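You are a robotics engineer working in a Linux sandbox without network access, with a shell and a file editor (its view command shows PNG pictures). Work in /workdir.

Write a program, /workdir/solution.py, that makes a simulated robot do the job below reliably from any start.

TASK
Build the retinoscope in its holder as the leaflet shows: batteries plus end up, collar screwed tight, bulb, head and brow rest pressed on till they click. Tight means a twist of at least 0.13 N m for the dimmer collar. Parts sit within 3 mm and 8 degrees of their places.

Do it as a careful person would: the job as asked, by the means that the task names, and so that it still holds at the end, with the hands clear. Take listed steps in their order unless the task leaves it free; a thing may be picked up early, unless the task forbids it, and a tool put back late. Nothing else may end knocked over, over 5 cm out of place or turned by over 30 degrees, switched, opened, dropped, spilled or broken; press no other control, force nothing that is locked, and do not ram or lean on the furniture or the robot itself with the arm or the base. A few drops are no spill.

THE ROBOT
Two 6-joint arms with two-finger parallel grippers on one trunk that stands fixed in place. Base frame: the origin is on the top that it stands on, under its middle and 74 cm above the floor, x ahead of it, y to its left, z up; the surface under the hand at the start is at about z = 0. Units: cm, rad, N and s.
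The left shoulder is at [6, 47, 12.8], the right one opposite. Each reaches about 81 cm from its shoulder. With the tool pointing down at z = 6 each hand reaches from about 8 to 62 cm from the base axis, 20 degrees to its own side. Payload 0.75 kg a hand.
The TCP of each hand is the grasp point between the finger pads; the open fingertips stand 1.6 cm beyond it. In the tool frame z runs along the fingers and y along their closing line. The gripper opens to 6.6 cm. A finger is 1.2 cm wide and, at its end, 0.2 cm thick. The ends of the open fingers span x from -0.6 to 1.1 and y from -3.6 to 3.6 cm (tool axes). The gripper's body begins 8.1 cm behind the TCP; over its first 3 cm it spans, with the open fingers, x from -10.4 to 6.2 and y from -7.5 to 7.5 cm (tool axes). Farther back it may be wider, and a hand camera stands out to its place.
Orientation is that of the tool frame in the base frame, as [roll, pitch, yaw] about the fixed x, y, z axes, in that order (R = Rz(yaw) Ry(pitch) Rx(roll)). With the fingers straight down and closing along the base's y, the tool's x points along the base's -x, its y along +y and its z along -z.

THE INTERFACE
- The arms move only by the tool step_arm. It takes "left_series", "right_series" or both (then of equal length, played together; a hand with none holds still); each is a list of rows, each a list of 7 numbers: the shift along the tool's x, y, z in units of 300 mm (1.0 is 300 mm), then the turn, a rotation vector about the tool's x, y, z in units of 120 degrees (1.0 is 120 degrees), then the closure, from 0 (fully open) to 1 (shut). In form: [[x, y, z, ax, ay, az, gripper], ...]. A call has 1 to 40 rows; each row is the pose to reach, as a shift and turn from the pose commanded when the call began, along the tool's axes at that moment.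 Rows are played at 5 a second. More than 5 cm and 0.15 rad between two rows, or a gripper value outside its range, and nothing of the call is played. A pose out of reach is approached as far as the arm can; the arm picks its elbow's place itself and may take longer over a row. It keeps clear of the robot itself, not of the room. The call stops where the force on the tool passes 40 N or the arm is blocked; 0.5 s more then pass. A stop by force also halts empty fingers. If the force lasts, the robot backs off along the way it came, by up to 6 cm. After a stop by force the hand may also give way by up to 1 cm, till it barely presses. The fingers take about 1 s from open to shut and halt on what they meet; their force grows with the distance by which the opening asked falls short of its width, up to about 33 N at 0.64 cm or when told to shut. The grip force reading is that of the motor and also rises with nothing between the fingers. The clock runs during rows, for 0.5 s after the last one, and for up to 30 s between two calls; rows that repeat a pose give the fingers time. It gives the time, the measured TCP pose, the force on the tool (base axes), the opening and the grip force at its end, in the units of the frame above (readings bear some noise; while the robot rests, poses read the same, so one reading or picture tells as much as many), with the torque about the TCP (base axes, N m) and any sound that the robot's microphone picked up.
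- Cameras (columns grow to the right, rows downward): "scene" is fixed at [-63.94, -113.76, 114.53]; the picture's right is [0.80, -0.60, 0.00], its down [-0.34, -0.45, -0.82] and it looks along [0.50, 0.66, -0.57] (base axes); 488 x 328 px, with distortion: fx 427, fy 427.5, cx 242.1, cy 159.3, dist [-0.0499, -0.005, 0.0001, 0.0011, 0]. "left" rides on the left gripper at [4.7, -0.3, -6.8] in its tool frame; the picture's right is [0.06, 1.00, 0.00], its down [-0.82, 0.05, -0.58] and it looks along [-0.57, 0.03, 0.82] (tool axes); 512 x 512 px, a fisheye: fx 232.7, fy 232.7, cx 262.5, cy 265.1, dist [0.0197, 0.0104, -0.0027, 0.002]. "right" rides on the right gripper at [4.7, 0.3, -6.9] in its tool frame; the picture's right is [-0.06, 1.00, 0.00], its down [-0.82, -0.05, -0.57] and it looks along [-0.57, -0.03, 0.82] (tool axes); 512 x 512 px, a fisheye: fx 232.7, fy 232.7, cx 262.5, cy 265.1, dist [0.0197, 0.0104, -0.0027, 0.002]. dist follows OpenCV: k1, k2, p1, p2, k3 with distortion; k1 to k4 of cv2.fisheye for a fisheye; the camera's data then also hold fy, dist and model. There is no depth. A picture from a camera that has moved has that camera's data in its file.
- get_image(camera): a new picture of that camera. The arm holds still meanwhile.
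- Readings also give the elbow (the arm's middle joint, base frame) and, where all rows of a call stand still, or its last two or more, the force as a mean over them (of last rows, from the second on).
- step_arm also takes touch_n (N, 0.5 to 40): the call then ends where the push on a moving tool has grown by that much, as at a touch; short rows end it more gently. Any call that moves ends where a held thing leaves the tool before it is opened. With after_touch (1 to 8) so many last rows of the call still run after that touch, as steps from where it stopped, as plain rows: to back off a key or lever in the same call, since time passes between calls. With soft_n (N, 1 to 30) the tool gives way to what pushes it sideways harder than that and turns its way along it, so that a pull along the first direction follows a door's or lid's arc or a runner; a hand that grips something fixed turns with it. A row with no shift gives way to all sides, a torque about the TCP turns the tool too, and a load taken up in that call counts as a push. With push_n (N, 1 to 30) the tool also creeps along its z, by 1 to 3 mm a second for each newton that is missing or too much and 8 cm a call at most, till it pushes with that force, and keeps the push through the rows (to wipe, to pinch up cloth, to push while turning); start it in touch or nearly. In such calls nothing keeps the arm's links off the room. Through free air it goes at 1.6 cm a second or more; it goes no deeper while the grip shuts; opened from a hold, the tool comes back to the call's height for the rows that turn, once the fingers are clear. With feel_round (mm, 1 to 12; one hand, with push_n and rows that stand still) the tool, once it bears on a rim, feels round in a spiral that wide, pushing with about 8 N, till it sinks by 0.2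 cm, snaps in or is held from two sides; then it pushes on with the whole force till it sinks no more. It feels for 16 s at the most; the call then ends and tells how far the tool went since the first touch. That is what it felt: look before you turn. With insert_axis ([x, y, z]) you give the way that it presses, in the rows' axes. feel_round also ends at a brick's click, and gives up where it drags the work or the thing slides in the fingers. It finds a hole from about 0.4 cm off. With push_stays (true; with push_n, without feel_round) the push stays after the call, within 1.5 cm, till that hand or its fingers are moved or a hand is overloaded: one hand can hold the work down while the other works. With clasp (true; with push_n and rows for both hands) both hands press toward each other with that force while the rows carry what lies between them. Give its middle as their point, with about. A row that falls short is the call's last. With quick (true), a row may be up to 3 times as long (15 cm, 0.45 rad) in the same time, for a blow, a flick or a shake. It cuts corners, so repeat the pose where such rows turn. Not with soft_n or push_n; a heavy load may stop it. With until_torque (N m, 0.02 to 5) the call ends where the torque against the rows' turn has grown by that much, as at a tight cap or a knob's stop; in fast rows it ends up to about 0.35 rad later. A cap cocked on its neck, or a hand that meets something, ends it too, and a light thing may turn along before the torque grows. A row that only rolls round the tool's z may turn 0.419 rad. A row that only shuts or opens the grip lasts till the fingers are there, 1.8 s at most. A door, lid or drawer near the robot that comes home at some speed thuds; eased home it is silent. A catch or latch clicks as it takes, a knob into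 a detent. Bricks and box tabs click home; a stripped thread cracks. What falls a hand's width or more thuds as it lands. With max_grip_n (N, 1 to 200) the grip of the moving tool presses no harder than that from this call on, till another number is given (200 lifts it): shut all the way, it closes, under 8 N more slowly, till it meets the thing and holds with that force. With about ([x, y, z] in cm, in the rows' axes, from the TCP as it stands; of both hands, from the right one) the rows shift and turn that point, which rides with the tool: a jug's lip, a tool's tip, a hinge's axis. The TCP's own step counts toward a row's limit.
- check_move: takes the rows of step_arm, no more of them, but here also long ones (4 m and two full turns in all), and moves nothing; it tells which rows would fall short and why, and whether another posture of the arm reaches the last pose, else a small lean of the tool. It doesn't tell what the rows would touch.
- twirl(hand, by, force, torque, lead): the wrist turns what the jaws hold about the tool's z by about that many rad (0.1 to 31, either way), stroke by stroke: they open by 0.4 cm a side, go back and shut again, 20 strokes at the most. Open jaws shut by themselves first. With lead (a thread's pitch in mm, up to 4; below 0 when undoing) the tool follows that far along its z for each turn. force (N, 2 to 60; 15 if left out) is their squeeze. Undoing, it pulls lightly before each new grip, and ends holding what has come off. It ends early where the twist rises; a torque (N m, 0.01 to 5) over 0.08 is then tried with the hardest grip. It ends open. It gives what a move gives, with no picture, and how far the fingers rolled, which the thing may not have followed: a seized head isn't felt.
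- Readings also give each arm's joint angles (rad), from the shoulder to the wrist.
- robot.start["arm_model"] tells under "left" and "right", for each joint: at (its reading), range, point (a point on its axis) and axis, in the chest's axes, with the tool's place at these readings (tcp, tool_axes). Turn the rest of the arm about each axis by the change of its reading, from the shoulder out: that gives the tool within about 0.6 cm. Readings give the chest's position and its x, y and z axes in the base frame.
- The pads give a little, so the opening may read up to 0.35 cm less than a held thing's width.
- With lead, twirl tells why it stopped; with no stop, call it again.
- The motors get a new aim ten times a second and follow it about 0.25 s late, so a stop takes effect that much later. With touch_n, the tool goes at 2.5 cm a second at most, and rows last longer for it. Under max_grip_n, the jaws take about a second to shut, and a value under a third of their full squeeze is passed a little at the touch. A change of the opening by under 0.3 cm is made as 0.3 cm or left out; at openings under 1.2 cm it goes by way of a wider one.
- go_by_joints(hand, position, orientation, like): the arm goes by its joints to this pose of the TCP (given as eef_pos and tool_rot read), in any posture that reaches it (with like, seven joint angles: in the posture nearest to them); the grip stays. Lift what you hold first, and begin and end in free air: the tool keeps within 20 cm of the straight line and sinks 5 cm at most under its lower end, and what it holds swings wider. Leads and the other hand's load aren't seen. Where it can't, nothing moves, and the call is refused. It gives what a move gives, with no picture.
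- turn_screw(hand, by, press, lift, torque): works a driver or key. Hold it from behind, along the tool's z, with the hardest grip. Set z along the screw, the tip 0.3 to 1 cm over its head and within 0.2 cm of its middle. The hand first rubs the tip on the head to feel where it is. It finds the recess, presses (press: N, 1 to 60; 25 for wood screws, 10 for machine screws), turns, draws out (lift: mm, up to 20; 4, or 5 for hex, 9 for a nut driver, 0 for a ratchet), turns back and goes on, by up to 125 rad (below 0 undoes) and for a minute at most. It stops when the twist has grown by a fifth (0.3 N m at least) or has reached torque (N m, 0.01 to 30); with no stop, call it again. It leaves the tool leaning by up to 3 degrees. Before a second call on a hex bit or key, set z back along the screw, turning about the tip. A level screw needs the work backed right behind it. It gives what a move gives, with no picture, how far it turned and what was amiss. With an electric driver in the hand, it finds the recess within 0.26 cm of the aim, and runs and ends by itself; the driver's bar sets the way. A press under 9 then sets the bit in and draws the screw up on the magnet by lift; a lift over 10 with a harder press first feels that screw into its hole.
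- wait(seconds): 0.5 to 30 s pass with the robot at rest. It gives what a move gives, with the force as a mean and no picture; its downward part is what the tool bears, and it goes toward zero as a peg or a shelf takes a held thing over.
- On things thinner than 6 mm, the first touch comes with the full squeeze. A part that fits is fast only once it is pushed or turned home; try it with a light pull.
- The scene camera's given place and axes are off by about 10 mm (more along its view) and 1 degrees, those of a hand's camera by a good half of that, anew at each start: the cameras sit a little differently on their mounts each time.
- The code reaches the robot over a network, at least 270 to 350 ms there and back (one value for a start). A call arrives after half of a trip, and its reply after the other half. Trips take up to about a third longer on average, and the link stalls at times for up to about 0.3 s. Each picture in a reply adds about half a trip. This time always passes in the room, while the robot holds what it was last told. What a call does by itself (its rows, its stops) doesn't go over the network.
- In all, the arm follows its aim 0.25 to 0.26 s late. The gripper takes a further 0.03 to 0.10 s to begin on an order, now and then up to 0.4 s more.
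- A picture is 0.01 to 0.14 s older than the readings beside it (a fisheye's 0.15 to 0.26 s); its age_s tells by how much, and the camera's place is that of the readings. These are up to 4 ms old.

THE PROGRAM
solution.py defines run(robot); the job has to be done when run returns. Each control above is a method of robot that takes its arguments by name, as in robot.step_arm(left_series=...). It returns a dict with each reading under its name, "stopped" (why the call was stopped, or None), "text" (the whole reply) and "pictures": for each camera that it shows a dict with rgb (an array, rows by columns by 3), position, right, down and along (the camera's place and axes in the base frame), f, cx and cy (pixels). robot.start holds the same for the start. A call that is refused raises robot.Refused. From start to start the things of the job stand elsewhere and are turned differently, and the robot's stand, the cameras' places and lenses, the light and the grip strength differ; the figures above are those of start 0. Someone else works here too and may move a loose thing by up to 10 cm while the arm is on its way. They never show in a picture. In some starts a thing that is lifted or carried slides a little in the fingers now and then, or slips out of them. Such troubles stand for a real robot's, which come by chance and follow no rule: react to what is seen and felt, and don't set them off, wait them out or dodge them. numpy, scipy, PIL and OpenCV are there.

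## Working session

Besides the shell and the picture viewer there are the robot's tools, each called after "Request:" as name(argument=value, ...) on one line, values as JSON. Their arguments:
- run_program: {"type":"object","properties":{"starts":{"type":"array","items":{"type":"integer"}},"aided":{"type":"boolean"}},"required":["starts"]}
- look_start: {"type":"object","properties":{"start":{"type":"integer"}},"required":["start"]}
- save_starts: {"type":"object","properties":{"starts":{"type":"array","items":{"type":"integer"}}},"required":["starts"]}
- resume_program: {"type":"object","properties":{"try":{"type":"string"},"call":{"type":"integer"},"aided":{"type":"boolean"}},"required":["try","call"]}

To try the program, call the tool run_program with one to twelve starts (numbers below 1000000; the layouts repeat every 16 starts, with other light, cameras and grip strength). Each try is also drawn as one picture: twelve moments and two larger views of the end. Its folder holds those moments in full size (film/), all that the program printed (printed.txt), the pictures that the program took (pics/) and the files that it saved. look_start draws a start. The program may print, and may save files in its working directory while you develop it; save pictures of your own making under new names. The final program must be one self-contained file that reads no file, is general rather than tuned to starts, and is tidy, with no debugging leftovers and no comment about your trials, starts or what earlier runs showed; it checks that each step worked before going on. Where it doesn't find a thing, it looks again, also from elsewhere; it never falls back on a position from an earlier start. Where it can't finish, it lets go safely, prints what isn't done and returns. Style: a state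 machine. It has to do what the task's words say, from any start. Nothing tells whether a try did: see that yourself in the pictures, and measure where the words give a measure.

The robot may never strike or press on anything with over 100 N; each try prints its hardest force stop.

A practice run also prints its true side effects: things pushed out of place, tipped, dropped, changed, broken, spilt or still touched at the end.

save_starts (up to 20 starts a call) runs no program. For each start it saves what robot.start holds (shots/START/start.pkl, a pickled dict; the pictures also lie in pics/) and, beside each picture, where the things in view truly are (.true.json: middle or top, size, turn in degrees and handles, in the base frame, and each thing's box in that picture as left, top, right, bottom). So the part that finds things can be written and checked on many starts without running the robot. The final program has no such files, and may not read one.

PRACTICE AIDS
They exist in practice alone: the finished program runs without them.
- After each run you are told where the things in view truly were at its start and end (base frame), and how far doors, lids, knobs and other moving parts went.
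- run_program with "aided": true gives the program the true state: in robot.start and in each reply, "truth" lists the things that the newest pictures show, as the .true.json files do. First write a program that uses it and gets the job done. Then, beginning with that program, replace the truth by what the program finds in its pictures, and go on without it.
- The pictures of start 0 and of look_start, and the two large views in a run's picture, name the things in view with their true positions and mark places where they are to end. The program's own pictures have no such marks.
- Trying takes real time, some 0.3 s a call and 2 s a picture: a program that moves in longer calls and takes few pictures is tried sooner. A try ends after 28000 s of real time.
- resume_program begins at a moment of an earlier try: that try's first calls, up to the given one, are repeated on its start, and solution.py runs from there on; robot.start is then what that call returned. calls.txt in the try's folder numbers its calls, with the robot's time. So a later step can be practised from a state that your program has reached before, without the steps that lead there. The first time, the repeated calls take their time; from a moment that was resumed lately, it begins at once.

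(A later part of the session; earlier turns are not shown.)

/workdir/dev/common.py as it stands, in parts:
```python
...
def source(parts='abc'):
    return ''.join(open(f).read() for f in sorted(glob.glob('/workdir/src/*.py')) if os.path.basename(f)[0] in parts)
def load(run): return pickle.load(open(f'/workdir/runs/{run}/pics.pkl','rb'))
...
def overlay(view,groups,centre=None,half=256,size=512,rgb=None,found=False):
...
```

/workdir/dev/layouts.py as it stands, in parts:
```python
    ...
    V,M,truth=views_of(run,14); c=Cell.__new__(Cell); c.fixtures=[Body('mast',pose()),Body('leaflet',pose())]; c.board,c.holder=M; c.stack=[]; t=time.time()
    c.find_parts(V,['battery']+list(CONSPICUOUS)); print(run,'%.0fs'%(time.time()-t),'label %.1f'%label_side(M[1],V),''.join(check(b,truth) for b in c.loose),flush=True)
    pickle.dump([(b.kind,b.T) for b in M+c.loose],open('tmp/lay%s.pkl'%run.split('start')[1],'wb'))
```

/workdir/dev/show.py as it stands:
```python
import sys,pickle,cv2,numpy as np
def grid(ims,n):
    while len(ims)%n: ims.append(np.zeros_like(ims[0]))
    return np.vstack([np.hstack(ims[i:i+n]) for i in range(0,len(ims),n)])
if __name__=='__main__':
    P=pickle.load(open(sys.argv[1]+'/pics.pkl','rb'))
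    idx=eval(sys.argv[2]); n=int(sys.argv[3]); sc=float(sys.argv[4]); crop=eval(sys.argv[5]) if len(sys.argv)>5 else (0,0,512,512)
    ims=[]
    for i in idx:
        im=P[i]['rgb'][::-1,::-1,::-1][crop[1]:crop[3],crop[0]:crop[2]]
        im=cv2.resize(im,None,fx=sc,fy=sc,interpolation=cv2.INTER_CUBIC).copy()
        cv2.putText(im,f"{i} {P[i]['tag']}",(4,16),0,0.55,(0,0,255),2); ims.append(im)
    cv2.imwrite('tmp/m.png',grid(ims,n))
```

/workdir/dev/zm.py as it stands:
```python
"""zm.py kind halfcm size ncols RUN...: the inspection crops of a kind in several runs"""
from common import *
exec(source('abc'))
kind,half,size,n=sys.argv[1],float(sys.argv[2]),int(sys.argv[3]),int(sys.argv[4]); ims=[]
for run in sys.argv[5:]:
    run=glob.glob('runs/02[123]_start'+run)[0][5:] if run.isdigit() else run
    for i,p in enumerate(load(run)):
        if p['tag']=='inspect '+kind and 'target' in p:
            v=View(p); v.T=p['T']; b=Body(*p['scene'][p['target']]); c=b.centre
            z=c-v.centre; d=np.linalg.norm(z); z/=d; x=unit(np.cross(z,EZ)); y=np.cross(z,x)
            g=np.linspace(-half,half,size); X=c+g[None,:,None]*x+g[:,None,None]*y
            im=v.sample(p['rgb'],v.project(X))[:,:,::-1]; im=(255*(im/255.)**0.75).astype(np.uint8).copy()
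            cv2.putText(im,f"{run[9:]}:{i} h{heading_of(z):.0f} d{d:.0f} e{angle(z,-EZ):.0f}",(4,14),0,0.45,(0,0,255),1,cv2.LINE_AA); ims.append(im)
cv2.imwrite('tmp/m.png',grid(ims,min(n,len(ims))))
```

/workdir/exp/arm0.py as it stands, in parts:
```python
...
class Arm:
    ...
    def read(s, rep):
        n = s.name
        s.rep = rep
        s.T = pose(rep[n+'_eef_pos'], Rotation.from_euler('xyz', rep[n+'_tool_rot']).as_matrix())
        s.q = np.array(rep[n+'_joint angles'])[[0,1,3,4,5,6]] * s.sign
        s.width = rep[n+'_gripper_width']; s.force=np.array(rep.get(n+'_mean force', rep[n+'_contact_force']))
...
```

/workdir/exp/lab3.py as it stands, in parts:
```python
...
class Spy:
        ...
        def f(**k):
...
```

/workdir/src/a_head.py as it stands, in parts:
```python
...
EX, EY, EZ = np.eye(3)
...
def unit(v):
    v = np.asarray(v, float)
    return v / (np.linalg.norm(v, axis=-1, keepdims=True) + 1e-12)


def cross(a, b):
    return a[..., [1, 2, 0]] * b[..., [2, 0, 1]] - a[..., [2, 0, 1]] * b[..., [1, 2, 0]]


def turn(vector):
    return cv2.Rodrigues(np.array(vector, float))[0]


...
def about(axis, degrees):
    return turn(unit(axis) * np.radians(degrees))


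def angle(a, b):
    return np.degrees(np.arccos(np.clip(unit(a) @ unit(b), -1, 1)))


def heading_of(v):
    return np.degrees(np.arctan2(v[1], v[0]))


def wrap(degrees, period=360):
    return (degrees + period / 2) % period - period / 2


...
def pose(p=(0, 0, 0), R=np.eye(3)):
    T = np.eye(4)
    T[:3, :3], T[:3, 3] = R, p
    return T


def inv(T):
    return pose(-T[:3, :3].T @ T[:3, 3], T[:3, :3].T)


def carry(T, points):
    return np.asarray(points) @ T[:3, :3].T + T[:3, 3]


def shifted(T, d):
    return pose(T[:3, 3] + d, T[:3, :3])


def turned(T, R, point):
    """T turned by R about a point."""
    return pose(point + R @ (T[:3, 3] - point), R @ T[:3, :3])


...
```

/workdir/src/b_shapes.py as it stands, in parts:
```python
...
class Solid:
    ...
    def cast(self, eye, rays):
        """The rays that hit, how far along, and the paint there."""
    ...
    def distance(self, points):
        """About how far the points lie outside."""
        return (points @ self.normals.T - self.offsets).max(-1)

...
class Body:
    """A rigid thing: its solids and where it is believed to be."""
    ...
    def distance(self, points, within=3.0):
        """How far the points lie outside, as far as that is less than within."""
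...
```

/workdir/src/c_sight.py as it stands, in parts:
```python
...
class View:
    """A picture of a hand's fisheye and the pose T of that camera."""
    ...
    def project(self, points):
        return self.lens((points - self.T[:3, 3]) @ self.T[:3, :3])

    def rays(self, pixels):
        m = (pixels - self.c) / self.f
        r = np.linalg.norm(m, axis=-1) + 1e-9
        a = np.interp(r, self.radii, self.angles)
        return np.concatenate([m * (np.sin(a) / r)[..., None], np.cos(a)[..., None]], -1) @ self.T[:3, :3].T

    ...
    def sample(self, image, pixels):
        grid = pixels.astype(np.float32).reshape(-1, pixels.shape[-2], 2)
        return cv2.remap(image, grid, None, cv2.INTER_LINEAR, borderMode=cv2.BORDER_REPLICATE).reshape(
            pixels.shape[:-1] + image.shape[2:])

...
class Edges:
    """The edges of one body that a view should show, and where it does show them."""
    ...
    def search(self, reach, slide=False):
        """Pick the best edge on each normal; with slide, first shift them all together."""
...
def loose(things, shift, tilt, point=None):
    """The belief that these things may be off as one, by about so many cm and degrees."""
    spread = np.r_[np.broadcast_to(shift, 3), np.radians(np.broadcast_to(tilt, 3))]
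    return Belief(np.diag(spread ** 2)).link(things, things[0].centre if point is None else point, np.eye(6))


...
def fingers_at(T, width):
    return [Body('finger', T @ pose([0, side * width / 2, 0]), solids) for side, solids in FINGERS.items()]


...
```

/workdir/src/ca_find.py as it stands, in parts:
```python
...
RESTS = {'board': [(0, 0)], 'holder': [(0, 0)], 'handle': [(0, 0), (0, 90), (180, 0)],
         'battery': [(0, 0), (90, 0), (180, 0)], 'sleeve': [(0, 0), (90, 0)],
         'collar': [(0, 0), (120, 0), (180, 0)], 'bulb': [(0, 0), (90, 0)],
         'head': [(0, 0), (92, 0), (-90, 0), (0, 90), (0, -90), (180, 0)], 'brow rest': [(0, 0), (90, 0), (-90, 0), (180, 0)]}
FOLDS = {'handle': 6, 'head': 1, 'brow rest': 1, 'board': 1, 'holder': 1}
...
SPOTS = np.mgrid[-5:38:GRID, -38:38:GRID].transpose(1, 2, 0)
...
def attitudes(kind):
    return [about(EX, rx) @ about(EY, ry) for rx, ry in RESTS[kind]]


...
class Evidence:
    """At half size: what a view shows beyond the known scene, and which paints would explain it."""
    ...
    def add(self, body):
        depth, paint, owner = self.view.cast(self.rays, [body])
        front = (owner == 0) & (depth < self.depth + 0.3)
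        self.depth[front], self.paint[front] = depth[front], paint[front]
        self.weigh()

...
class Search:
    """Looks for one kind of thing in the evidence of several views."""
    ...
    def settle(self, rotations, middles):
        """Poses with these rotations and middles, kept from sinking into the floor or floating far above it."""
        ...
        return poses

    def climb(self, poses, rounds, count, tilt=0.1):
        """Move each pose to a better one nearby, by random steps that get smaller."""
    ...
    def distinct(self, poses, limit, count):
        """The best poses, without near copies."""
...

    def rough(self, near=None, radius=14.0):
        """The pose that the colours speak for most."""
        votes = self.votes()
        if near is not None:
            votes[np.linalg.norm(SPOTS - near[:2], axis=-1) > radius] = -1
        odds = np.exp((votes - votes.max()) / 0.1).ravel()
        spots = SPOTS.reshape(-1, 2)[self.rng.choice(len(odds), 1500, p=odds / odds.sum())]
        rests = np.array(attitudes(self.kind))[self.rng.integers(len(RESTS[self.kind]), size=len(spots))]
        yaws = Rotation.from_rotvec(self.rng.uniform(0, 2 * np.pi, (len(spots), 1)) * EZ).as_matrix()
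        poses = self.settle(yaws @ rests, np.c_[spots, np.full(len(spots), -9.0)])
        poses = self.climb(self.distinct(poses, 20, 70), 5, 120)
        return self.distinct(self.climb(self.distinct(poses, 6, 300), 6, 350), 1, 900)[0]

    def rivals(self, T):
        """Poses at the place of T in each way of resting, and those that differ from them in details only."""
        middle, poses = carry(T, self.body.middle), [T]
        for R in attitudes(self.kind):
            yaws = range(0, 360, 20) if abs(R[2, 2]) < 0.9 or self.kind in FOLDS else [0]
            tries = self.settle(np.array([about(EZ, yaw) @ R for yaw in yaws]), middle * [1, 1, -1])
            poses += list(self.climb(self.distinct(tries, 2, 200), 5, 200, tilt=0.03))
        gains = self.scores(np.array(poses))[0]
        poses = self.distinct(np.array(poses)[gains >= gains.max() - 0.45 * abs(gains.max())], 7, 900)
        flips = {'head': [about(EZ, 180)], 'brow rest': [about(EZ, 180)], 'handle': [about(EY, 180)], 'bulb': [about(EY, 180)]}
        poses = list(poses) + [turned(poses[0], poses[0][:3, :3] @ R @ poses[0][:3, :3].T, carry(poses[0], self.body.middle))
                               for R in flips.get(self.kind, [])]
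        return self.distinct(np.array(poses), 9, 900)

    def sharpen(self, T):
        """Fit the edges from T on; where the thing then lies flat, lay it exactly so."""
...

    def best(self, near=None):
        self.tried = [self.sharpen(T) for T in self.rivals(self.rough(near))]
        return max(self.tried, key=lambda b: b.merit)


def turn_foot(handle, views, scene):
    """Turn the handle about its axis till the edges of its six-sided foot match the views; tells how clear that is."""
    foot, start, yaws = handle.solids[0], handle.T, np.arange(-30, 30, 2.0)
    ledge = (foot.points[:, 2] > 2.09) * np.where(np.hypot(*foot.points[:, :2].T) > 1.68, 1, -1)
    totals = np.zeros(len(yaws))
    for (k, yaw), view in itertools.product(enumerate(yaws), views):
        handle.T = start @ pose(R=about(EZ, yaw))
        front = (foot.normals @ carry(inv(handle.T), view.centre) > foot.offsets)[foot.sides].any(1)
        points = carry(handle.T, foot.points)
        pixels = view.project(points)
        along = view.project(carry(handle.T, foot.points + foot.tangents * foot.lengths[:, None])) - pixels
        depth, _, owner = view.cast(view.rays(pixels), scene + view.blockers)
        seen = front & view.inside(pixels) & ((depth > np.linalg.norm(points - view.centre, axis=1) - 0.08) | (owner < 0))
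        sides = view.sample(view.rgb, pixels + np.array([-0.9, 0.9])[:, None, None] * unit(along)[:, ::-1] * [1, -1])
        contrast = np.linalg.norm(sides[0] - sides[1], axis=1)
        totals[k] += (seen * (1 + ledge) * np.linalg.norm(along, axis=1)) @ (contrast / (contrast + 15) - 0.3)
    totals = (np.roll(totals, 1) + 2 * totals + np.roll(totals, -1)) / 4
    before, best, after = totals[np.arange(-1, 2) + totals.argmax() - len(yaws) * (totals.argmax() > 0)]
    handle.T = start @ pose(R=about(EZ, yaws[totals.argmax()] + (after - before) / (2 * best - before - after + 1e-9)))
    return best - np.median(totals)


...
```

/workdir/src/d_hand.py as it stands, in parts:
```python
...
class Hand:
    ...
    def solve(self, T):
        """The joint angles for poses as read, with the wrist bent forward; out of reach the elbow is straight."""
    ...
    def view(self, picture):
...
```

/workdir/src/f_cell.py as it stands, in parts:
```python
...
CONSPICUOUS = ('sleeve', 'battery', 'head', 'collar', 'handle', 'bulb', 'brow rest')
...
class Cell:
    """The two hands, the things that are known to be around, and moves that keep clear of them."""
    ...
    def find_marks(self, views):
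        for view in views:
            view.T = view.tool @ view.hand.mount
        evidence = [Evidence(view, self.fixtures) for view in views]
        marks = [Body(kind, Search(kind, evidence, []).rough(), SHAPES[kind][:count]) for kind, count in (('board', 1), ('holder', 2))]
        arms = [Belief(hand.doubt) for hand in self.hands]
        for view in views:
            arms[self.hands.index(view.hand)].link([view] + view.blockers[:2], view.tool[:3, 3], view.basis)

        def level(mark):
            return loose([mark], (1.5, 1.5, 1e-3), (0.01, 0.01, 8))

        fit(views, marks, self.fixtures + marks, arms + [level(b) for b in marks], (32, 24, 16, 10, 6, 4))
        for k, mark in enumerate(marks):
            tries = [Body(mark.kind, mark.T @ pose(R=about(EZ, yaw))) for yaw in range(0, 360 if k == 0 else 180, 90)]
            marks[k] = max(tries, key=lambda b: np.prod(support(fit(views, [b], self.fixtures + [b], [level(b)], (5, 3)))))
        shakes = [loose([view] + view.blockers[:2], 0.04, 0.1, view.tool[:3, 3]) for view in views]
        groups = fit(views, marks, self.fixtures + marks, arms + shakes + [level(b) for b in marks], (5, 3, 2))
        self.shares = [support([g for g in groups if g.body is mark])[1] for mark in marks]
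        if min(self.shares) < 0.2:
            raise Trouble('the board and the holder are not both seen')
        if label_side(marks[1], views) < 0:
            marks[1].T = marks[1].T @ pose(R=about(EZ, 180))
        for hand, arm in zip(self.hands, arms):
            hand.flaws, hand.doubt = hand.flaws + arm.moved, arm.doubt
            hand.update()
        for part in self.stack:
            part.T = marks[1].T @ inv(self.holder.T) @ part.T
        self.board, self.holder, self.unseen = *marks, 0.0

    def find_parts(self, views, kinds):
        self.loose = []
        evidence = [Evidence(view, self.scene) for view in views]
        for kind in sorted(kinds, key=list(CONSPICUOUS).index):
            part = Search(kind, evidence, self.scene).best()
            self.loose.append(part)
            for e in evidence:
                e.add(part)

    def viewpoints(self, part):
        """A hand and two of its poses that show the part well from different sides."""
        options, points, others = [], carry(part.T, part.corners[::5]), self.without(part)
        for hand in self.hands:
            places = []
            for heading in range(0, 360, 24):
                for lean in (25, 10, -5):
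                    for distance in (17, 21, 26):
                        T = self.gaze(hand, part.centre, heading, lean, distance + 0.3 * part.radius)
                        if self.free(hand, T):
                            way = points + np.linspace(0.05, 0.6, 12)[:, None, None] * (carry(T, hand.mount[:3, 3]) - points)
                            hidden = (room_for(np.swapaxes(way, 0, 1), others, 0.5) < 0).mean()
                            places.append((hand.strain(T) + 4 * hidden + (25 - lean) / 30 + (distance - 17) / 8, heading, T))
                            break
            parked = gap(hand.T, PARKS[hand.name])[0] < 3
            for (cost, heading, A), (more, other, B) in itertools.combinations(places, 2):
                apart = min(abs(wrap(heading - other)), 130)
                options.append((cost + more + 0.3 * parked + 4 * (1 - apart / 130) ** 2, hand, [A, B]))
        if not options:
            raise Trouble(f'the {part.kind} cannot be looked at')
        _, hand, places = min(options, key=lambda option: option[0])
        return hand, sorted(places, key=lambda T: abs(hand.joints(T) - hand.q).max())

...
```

View /workdir/tmp/m.png

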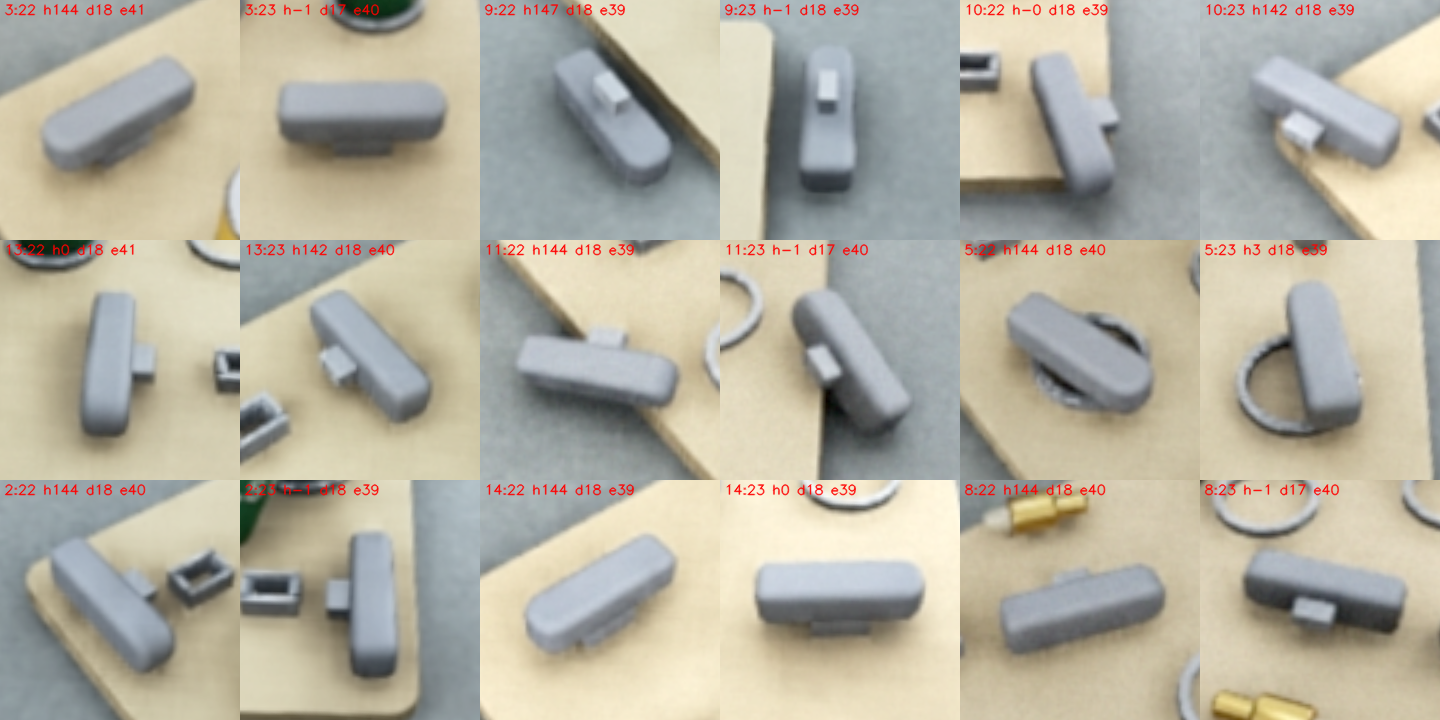

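```bash
cd /workdir && export OMP_NUM_THREADS=1 && cat > dev/td.py <<'E'
"""td.py s|i [kind] N..: offline detector test on recorded survey (s) / inspection (i) views"""
from common import *
exec(source('abcdef'))
np.set_printoptions(linewidth=200,suppress=True,precision=2)
NAMES={'handle':'pe handle','battery':'battery','sleeve':'sleeve','collar':'collar','bulb':'bulb','head':'head','brow rest':'brow'}
def views(P,idx):
    V=[]
    for i in idx:
        p=P[i]; v=View(p); v.T=p['T']; v.tool=p['T']@inv(p['mount']); v.blockers=fingers_at(v.tool,p['width']); V.append(v)
    return V
def truth(P,idx):
    T={}
    for i in idx:
        for o in P[i]['truth'] or []: T[o['name'],tuple(o['centre'])]=o
    return list(T.values())
def gauge(P):
    T=truth(P,range(8)); B=[Body(*b) for b in P[7]['scene'] if b[0] in('board','holder')]
    O=[[o for o in T if n in o['name']][0] for n in('board','holder')]
    a=np.array([b.centre for b in B]); b=np.array([o['centre'] for o in O]); yaw=wrap(heading_of(b[1]-b[0])-heading_of(a[1]-a[0]))
    return turned(pose((b[0]-a[0])*[1,1,0]),about(EZ,yaw),b[0])
def check(b,T,G,fine=True):
    O=[o for o in T if NAMES[b.kind] in o['name']]
    if not O: return ' %s?'%b.kind
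    c=carry(G,b.centre); o=min(O,key=lambda o:np.linalg.norm(c-o['centre'])); d=np.linalg.norm(c-o['centre']); t=angle(b.axis,EZ)
    dt=min(abs(t-o['tilt']),abs(180-t-o['tilt'])) if b.kind=='sleeve' else abs(t-o['tilt']); dy=wrap(heading_of((G@b.T)[:3,0])-o['yaw'],360/FOLDS.get(b.kind,1e9))
    bad=d>0.3 or dt>4 or abs(dy)>4 and abs(b.T[2,0])<0.5 and (b.kind!='handle' or t<20) or b.share<0.28 if fine else d>1.0 or b.share<0.25
    return ' %s d%.1f t%d/%d dy%d (%.2f %.2f) |'%(b.kind,d,t,o['tilt'],dy,b.share,b.fill) if bad else ''
def runs(args): return [g[5:] for a in args for g in (sorted(glob.glob('runs/02[123]_start'+a)) if a.isdigit() else ['runs/'+a])]
if __name__=='__main__':
  kinds=[a for a in sys.argv[2:] if a in NAMES]
  for run in runs([a for a in sys.argv[2:] if a not in NAMES]):
    P=load(run); G=gauge(P); t=time.time(); out=''
    if sys.argv[1]=='s':
        c=Cell.__new__(Cell); B=[Body(*b) for b in P[7]['scene']]; c.fixtures=B[:2]; c.board,c.holder=B[2:4]; c.stack=[]
        c.find_parts(views(P,range(8)),['battery']+list(CONSPICUOUS)); out=''.join(check(b,truth(P,range(8)),G,False) for b in c.loose)
    else:
        for i in range(9,len(P),2):
            if 'target' not in P[i]: continue
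            B=[Body(*b) for b in P[i]['scene']]; b=B.pop(P[i]['target'])
            if kinds and b.kind not in kinds: continue
            b=Search(b.kind,[Evidence(v,B) for v in views(P,[i-1,i])],B).best(b.centre); out+=check(b,truth(P,[i-1,i]),G)
    print(run[4:],'%.0fs'%(time.time()-t),out,flush=True)
E
cat > dev/par.sh <<'E'
#!/bin/bash
# par.sh script args..: run on both halves of the starts
export OMP_NUM_THREADS=1 OPENBLAS_NUM_THREADS=1
(timeout 560 python3 "$@" 16 17 2 3 4 5 6 7 > tmp/p1.txt 2>&1 & timeout 560 python3 "$@" 8 9 10 11 12 13 14 15 > tmp/p2.txt 2>&1; wait); cat tmp/p1.txt tmp/p2.txt
E
chmod +x dev/par.sh
python3 - <<'E'
import re
s=open('/workdir/src/ca_find.py').read()
old=s[s.index("    def rough(self"):s.index("    def rivals(self")]
new='''    def rough(self, near=None, radius=14.0):
        """For a few places, best first, the pose that the colours speak for most."""
        votes, found = self.votes(), []
        if near is not None:
            votes[np.linalg.norm(SPOTS - near[:2], axis=-1) > radius] = -1
        for _ in range(4):
            odds = np.exp((votes - votes.max()) / 0.1).ravel()
            spots = SPOTS.reshape(-1, 2)[self.rng.choice(len(odds), 1200, p=odds / odds.sum())]
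            rests = np.array(attitudes(self.kind))[self.rng.integers(len(RESTS[self.kind]), size=len(spots))]
            yaws = Rotation.from_rotvec(self.rng.uniform(0, 2 * np.pi, (len(spots), 1)) * EZ).as_matrix()
            poses = self.settle(yaws @ rests, np.c_[spots, np.full(len(spots), -9.0)])
            poses = self.climb(self.distinct(poses, 20, 70), 5, 120)
            T = self.distinct(self.climb(self.distinct(poses, 6, 300), 6, 350), 1, 900)[0]
            yield T
            votes[np.linalg.norm(SPOTS - carry(T, self.body.middle)[:2], axis=-1) < min(self.body.radius, 3)] = -1

'''
s=s.replace(old,new).replace("votes, found = self.votes(), []","votes = self.votes()")
old=s[s.index("    def best(self"):s.index("def turn_foot")]
new='''    def best(self, near=None):
        self.tried = []
        for place in self.rough(near):
            self.tried += [self.sharpen(T) for T in self.rivals(place)]
            best = max(self.tried, key=lambda b: b.merit)
            if best.share > 0.36 and best.fill > 0.15:
                break
        return best


'''
s=s.replace(old,new)
open('/workdir/src/ca_find.py','w').write(s)
s=open('/workdir/src/f_cell.py').read()
s=s.replace("Search(kind, evidence, []).rough()","next(Search(kind, evidence, []).rough())")
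old=s[s.index("    def find_parts"):s.index("    def viewpoints")]
new='''    def find_parts(self, views, kinds):
        """Find these loose parts; a doubtful one waits till the plain ones no longer confuse the search."""
        self.loose, kinds = [], sorted(kinds, key=CONSPICUOUS.index)
        evidence = [Evidence(view, self.scene) for view in views]
        for least in (0.33, 0.22, 0.12):
            for kind in list(kinds):
                part = Search(kind, evidence, self.scene).best()
                if part.share > least and part.fill > 0.05:
                    kinds.remove(kind)
                    self.loose.append(part)
                    for e in evidence:
                        e.add(part)

'''
s=s.replace(old,new)
open('/workdir/src/f_cell.py','w').write(s)
E
sed -i "s/for b in c.loose)/for b in c.loose)+' n=%d'%len(c.loose)/" dev/td.py; dev/par.sh dev/td.py s
```

```text
start16 5s  n=8
start17 7s  n=8
start2 7s  n=8
start3 7s  n=8
start4 10s  n=8
start5 6s  n=8
start6 9s  head d1.5 t170/0 dy-3 (0.34 0.35) | n=8
start7 13s  head d0.7 t168/0 dy-88 (0.24 0.29) | n=8
start8 9s  n=8
start9 11s  n=8
start10 6s  n=8
start11 9s  n=8
start12 8s  n=8
start13 6s  n=8
start14 10s  n=8
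start15 7s  n=8
```

```bash
cd /workdir && dev/par.sh dev/td.py i; export OMP_NUM_THREADS=1; python3 dev/zm.py 'head' 4.6 240 6 3 6 7 10 11 12 4 14 5
```

```text
start16 4s  handle d0.7 t88/88 dy2 (0.26 0.20) |
start17 3s 
start2 3s  battery d0.3 t20/29 dy0 (0.36 0.43) | brow rest d0.2 t90/90 dy179 (0.45 0.67) |
start3 6s  handle d10.1 t81/0 dy-17 (0.18 0.21) | bulb d0.0 t90/90 dy0 (0.22 0.29) | brow rest d0.1 t2/0 dy-179 (0.44 0.37) |
start4 5s  bulb d0.1 t10/0 dy0 (0.31 0.30) |
start5 3s 
start6 4s  handle d17.7 t155/90 dy-10 (0.16 0.08) | brow rest d23.6 t179/0 dy-147 (0.29 -0.00) |
start7 4s 
start8 3s 
start9 3s  brow rest d0.4 t93/180 dy179 (0.42 0.43) |
start10 3s  brow rest d0.1 t92/90 dy179 (0.45 0.59) |
start11 4s  brow rest d0.3 t93/109 dy-179 (0.33 0.33) |
start12 4s  bulb d0.1 t90/97 dy0 (0.41 0.53) |
start13 4s  brow rest d0.1 t89/90 dy-179 (0.51 0.66) |
start14 4s  brow rest d0.1 t2/0 dy179 (0.49 0.42) |
start15 4s  brow rest d0.3 t2/90 dy-1 (0.33 0.53) |
```

View /workdir/tmp/m.png

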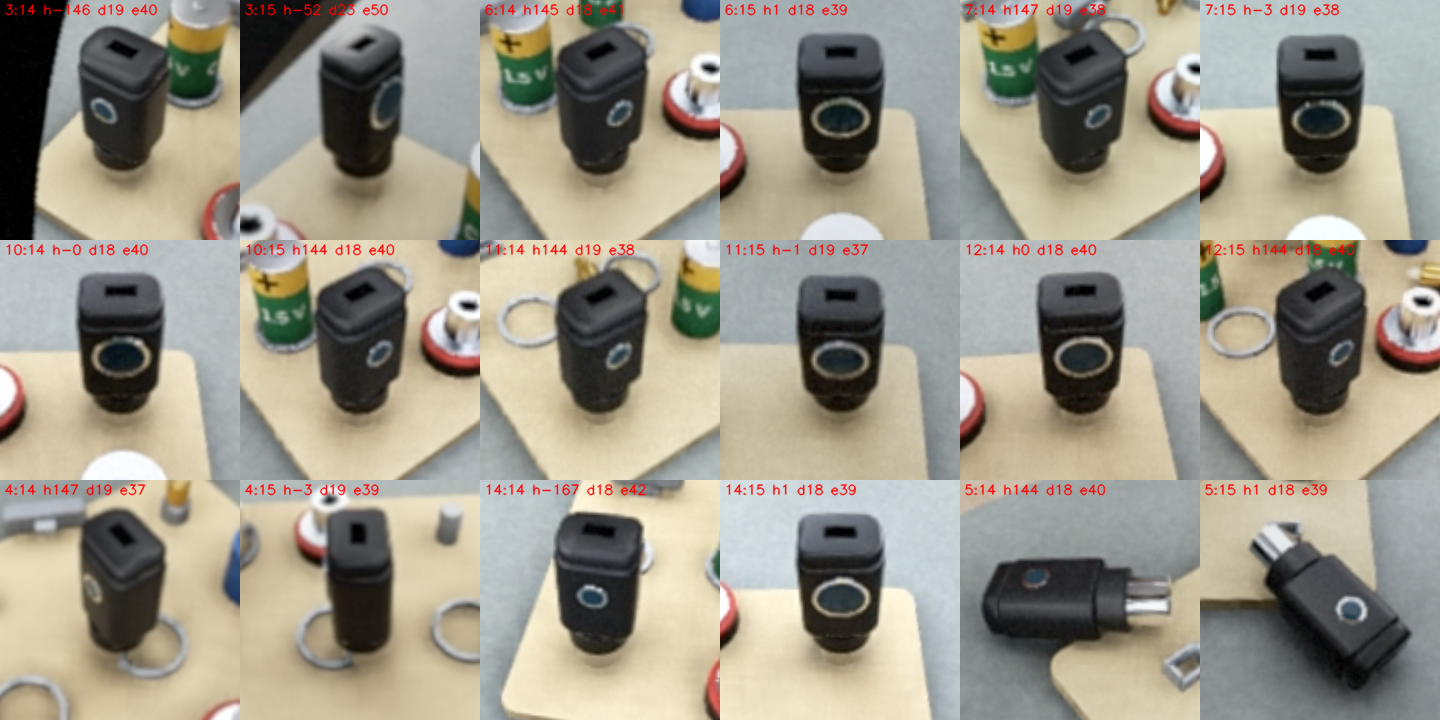

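```bash
cd /workdir && export OMP_NUM_THREADS=1 && cat > dev/tb.py <<'E'
from td import *
kind=sys.argv[1]; ims=[]
for run in runs(sys.argv[2:]):
    P=load(run); G=gauge(P); i=[i for i in range(9,len(P),2) if P[i]['tag']=='inspect '+kind][0]
    B=[Body(*b) for b in P[i]['scene']]; b=B.pop(P[i]['target']); V=views(P,[i-1,i]); S=Search(kind,[Evidence(v,B) for v in V],B); best=S.best(b.centre)
    o=[o for o in truth(P,[i-1,i]) if NAMES[kind] in o['name']][0]; print(run,o['centre'],o['yaw'],o['tilt'],o.get('size'))
    T=sorted(S.tried,key=lambda b:-b.merit)[:6]
    print('   ',*['y%d t%d m%.1f f%.0f s%.2f |'%(heading_of(b.T[:3,0]),angle(b.axis,EZ),b.merit,b.found,b.share) for b in T])
    b=min(S.tried,key=lambda b:abs(wrap(heading_of(b.T[:3,0])-o['yaw']))+abs(angle(b.axis,EZ)-o['tilt'])+30*np.linalg.norm(carry(G,b.centre)-o['centre']))
    for v in V:
        g=Edges(v,b,B+[b]+v.blockers); g.search(2); c=v.project(b.centre); ims.append(overlay(v,[g],c,42,330))
cv2.imwrite('tmp/m.png',grid(ims,min(6,len(ims))))
E
python3 dev/tb.py 'brow rest' 9 15 11 13 3 10
```

```text
023_start9 [20.1, -25.8, 0.9] -1.0 180 [4.4, 1.4, 1.8]
    y178 t93 m20.7 f27 s0.42 | y178 t90 m20.1 f27 s0.40 | y-2 t90 m19.6 f27 s0.39 | y-2 t179 m19.1 f25 s0.34 | y176 t179 m18.3 f24 s0.32 | y-3 t6 m17.5 f20 s0.36 |
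023_start15 [4.9, -21.5, 1.5] 16.0 90 [4.4, 1.4, 1.8]
    y15 t2 m18.7 f19 s0.33 | y15 t179 m17.2 f20 s0.27 | y-163 t179 m16.9 f19 s0.26 | y-163 t90 m15.6 f18 s0.27 | y-167 t4 m15.5 f14 s0.25 | y4 t89 m13.5 f15 s0.22 |
023_start11 [12.7, -23.6, 1.4] 31.0 109 [4.4, 1.4, 1.8]
    y-148 t93 m16.1 f23 s0.33 | y-151 t179 m14.5 f21 s0.28 | y24 t176 m14.0 f22 s0.29 | y26 t0 m13.4 f18 s0.30 | y26 t89 m12.9 f21 s0.29 | y-153 t0 m12.1 f18 s0.30 |
023_start13 [8.2, -16.9, 1.5] 176.0 90 [4.4, 1.4, 1.8]
    y-3 t89 m31.5 f34 s0.51 | y177 t89 m29.7 f33 s0.49 | y175 t1 m22.4 f22 s0.41 | y-1 t0 m21.3 f21 s0.38 | y-3 t179 m21.1 f24 s0.33 | y174 t179 m20.3 f23 s0.31 |
022_start3 [6.6, -24.6, 1.8] -90.0 0 [4.4, 1.4, 1.8]
    y90 t2 m22.0 f27 s0.44 | y-90 t174 m21.9 f28 s0.37 | y-90 t90 m21.5 f27 s0.39 | y89 t90 m19.9 f26 s0.37 | y88 t174 m18.8 f23 s0.31 | y-101 t94 m13.7 f17 s0.25 |
023_start10 [5.4, -23.2, 1.5] -163.0 90 [4.4, 1.4, 1.8]
    y17 t92 m27.0 f30 s0.45 | y-162 t90 m26.7 f29 s0.43 | y-163 t175 m21.2 f25 s0.33 | y16 t179 m18.8 f20 s0.27 | y-156 t4 m18.3 f17 s0.31 |
```

View /workdir/tmp/m.png

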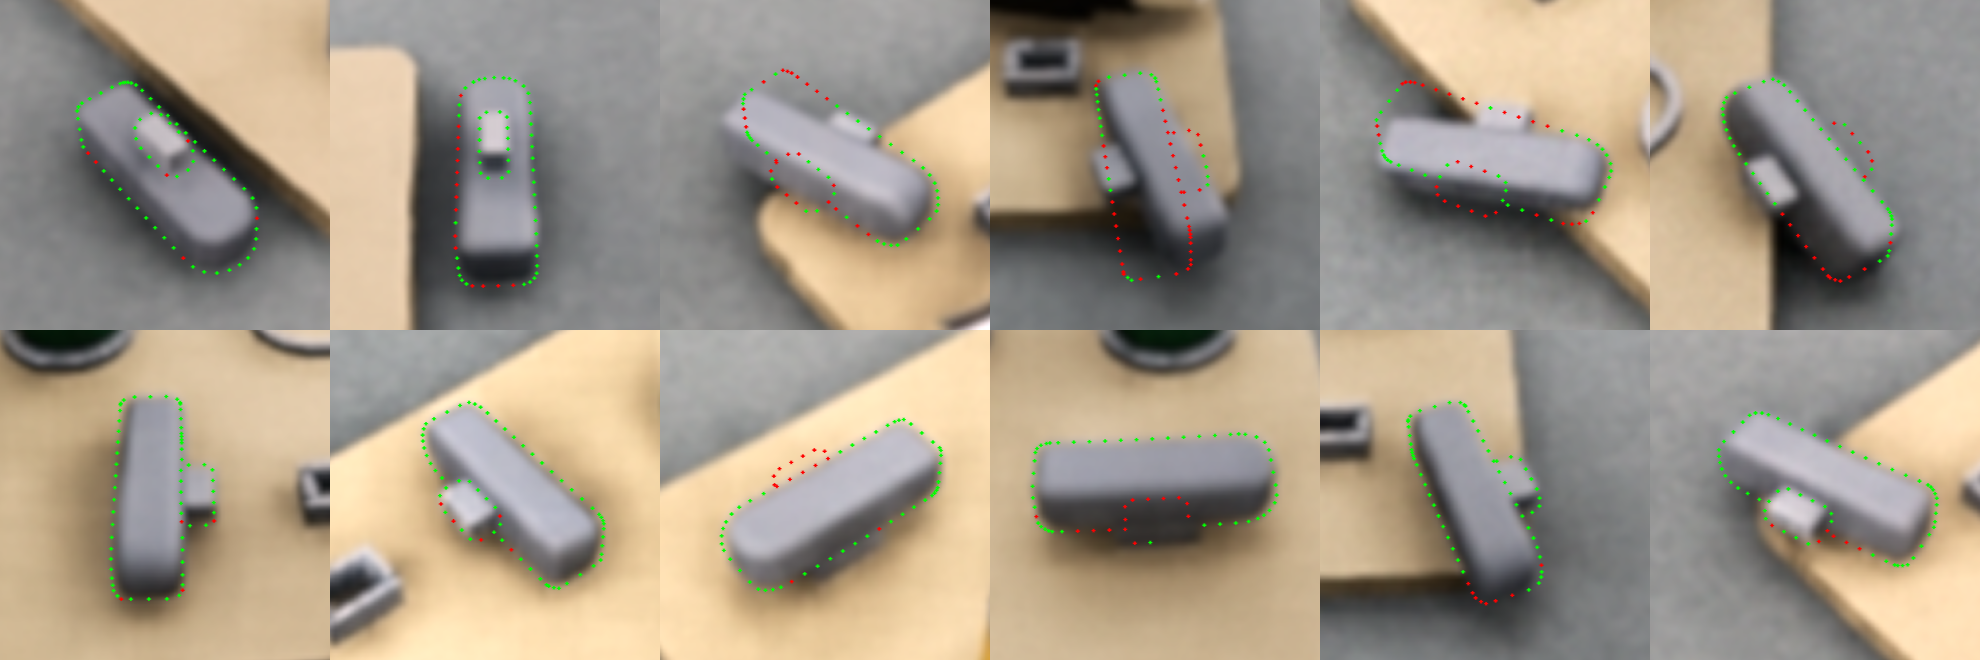

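```bash
cd /workdir && export OMP_NUM_THREADS=1 && cat > dev/tl.py <<'E'
from td import *
LOOKALIKES={'brow rest':(1.2,[about(EZ,z)@about(EX,x) for z in (0,180) for x in (0,90,180,270)]),
 'head':(4.3,[about(EZ,z) for z in (0,90,180,270)]), 'handle':(5.4,[np.eye(3),about(EY,180)]),'bulb':(1.7,[np.eye(3),about(EY,180)]),'battery':(2.4,[np.eye(3),about(EY,180)])}
class Patch:
    def __init__(s,view,body,scene):
        half=1.15*body.radius*view.f[0]/np.linalg.norm(body.centre-view.centre)+3; s.step=0.5
        grid=np.mgrid[-half:half:s.step,-half:half:s.step].T+view.project(body.centre); s.shape=grid.shape[:2]
        s.view,s.rays=view,view.rays(grid).reshape(-1,3); s.depth,s.paint,_=view.cast(s.rays,scene+view.blockers)
        s.seen=view.sample(view.rgb,grid)[::2,::2].reshape(-1,3)
    def residual(s,body,blur=1.2,show=False):
        depth,paint,owner=s.view.cast(s.rays,[body]); own=(owner==0)&(depth<s.depth+0.1)
        depth,paint=np.where(own,depth,np.minimum(s.depth,99)),np.where(own,paint,s.paint); pts=s.view.centre+s.rays*depth[:,None]
        n=unit(cross(*np.gradient(pts.reshape(*s.shape,3),axis=(0,1)))).reshape(-1,3)
        d=np.maximum(body.distance(pts,3),0); to=unit(pts-body.centre); one=np.ones(len(d))
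        F=[(own&(paint==p))[:,None]*np.c_[one,n,n[:,2]**2] for p in np.unique(paint[own])]
        F+=[(~own&(paint==p))[:,None]*np.c_[one,np.exp(-d/0.3),np.exp(-d),np.exp(-d)[:,None]*to[:,:2]] for p in np.unique(paint[~own])]
        F=cv2.GaussianBlur(np.hstack(F).astype(np.float32).reshape(*s.shape,-1),(0,0),blur/s.step)[::2,::2].reshape(len(s.seen),-1).astype(float)
        pred=F@np.linalg.solve(F.T@F+0.01*np.eye(F.shape[1]),F.T@s.seen)
        if show: return np.hstack([a.reshape(-1,(s.shape[1]+1)//2,3) for a in (s.seen,pred,128+3*(s.seen-pred))])
        return pred-s.seen
def cost(r): return np.log1p((r**2).sum(1)/400).sum()
def polish(b,patches,rounds=2):
    for _ in range(rounds):
        T=b.T; c=b.centre; res=lambda m:np.vstack([p.residual(Body(b.kind,shifted(turned(T,turn(m[3:]),c),m[:3]))) for p in patches])
        h=np.r_[[0.04]*3,[0.03]*3]; r=res(np.zeros(6)); w=1/np.sqrt(1+(r**2).sum(1,keepdims=True)/400)
        J=np.array([((res(m)-r)*w).ravel() for m in np.diag(h)]).T; m=-h*np.linalg.solve(J.T@J+300*np.eye(6),J.T@(r*w).ravel())
        b.T=shifted(turned(T,turn(m[3:]),c),m[:3])
    return cost(np.vstack([p.residual(b) for p in patches]))
if __name__=='__main__':
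  kind=sys.argv[1]; ims=[]
  for run in runs(sys.argv[2:]):
    P=load(run); G=gauge(P); i=[i for i in range(9,len(P),2) if P[i]['tag']=='inspect '+kind][0]
    B=[Body(*b) for b in P[i]['scene']]; b=B.pop(P[i]['target']); V=views(P,[i-1,i]); S=Search(kind,[Evidence(v,B) for v in V],B); best=S.best(b.centre); t=time.time()
    O=[o for o in truth(P,[i-1,i]) if NAMES[kind] in o['name']]
    if not O or best.share<0.3: continue
    o=O[0]; z,Rs=LOOKALIKES[kind]; patches=[Patch(v,best,B) for v in V]; T=[]
    for R in Rs:
        b=S.sharpen(best.T@turned(pose(),R,z*EZ)); b.c0=cost(np.vstack([p.residual(b) for p in patches])); T.append(b)
    T=sorted(T,key=lambda b:b.c0)[:4]
    for b in T: b.c=polish(b,patches)
    T=sorted(T,key=lambda b:b.c)
    print(run[9:],'%.0fs'%(time.time()-t),o['tilt'],*['dy%d t%d m%.0f c%.0f/%.0f |'%(wrap(heading_of((G@b.T)[:3,0])-o['yaw']),angle(b.axis,EZ),b.merit,b.c0,b.c) for b in T],'d%.2f'%np.linalg.norm(carry(G,T[0].centre)-o['centre']),flush=True)
    ims+=[cv2.resize(np.clip(p.residual(T[0],show=True),0,255).astype(np.uint8)[:,:,::-1],(600,200)) for p in patches]
  cv2.imwrite('tmp/m%s.png'%sys.argv[2],grid(ims[:12],2))
E
dev/par.sh dev/tl.py 'brow rest'
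```

```text
16 4s 90 dy0 t85 m22 c9752/9360 | dy179 t85 m21 c9768/9441 | dy-1 t91 m30 c9733/9477 | dy178 t91 m29 c9896/9687 | d0.56
17 4s 90 dy177 t85 m28 c9505/9181 | dy-1 t88 m29 c9456/9283 | dy177 t91 m20 c10616/10448 | dy-1 t88 m21 c10572/10452 | d0.08
2 4s 90 dy0 t89 m30 c8552/8209 | dy179 t90 m29 c8857/8650 | dy0 t86 m19 c9904/9508 | dy-179 t87 m19 c10054/9786 | d0.11
3 4s 0 dy-179 t91 m20 c4890/4529 | dy0 t91 m21 c4822/4536 | dy0 t2 m25 c4729/4577 | dy-179 t2 m22 c4912/4718 | d0.50
4 4s 90 dy0 t87 m23 c2807/2693 | dy-179 t87 m22 c2883/2773 | dy0 t90 m18 c3847/3760 | dy-179 t90 m17 c3980/3873 | d0.04
5 3s 0 dy0 t91 m20 c5196/5068 | dy-179 t94 m23 c5645/5256 | dy0 t84 m17 c6038/5988 | dy0 t176 m19 c6209/6044 | d0.39
7 4s 90 dy0 t88 m25 c7461/7389 | dy-179 t88 m24 c7712/7643 | dy1 t88 m21 c8834/8788 | dy-178 t87 m19 c9032/8920 | d0.05
8 4s 90 dy0 t91 m31 c7575/7482 | dy179 t91 m29 c7618/7516 | dy0 t87 m23 c8449/8281 | dy179 t87 m23 c8493/8336 | d0.06
9 4s 180 dy178 t176 m18 c7454/7214 | dy0 t83 m21 c7607/7216 | dy179 t81 m22 c7723/7468 | dy0 t95 m21 c7699/7507 | d0.04
10 3s 90 dy0 t89 m26 c4695/4588 | dy179 t90 m27 c4957/4699 | dy179 t86 m18 c5651/5519 | dy0 t86 m19 c5629/5541 | d0.11
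11 4s 109 dy1 t102 m20 c5314/4874 | dy-178 t100 m17 c5643/5132 | dy1 t78 m17 c6618/5999 | dy-179 t165 m17 c6819/6521 | d0.25
12 4s 90 dy1 t90 m31 c6583/6498 | dy-178 t90 m31 c6577/6530 | dy0 t91 m25 c7644/7492 | dy-179 t90 m24 c7571/7524 | d0.08
13 4s 90 dy1 t83 m30 c8333/7893 | dy-179 t85 m31 c8439/8077 | dy-179 t90 m20 c9232/9143 | dy0 t90 m20 c9172/9191 | d0.04
14 3s 0 dy0 t3 m28 c3821/3661 | dy-179 t3 m26 c3856/3685 | dy0 t175 m26 c4082/3990 | dy-179 t175 m25 c4102/3993 | d0.11
15 4s 90 dy0 t92 m22 c6370/6190 | dy-179 t91 m22 c6504/6344 | dy0 t86 m16 c7509/7144 | dy-179 t86 m16 c7466/7201 | d0.15
```

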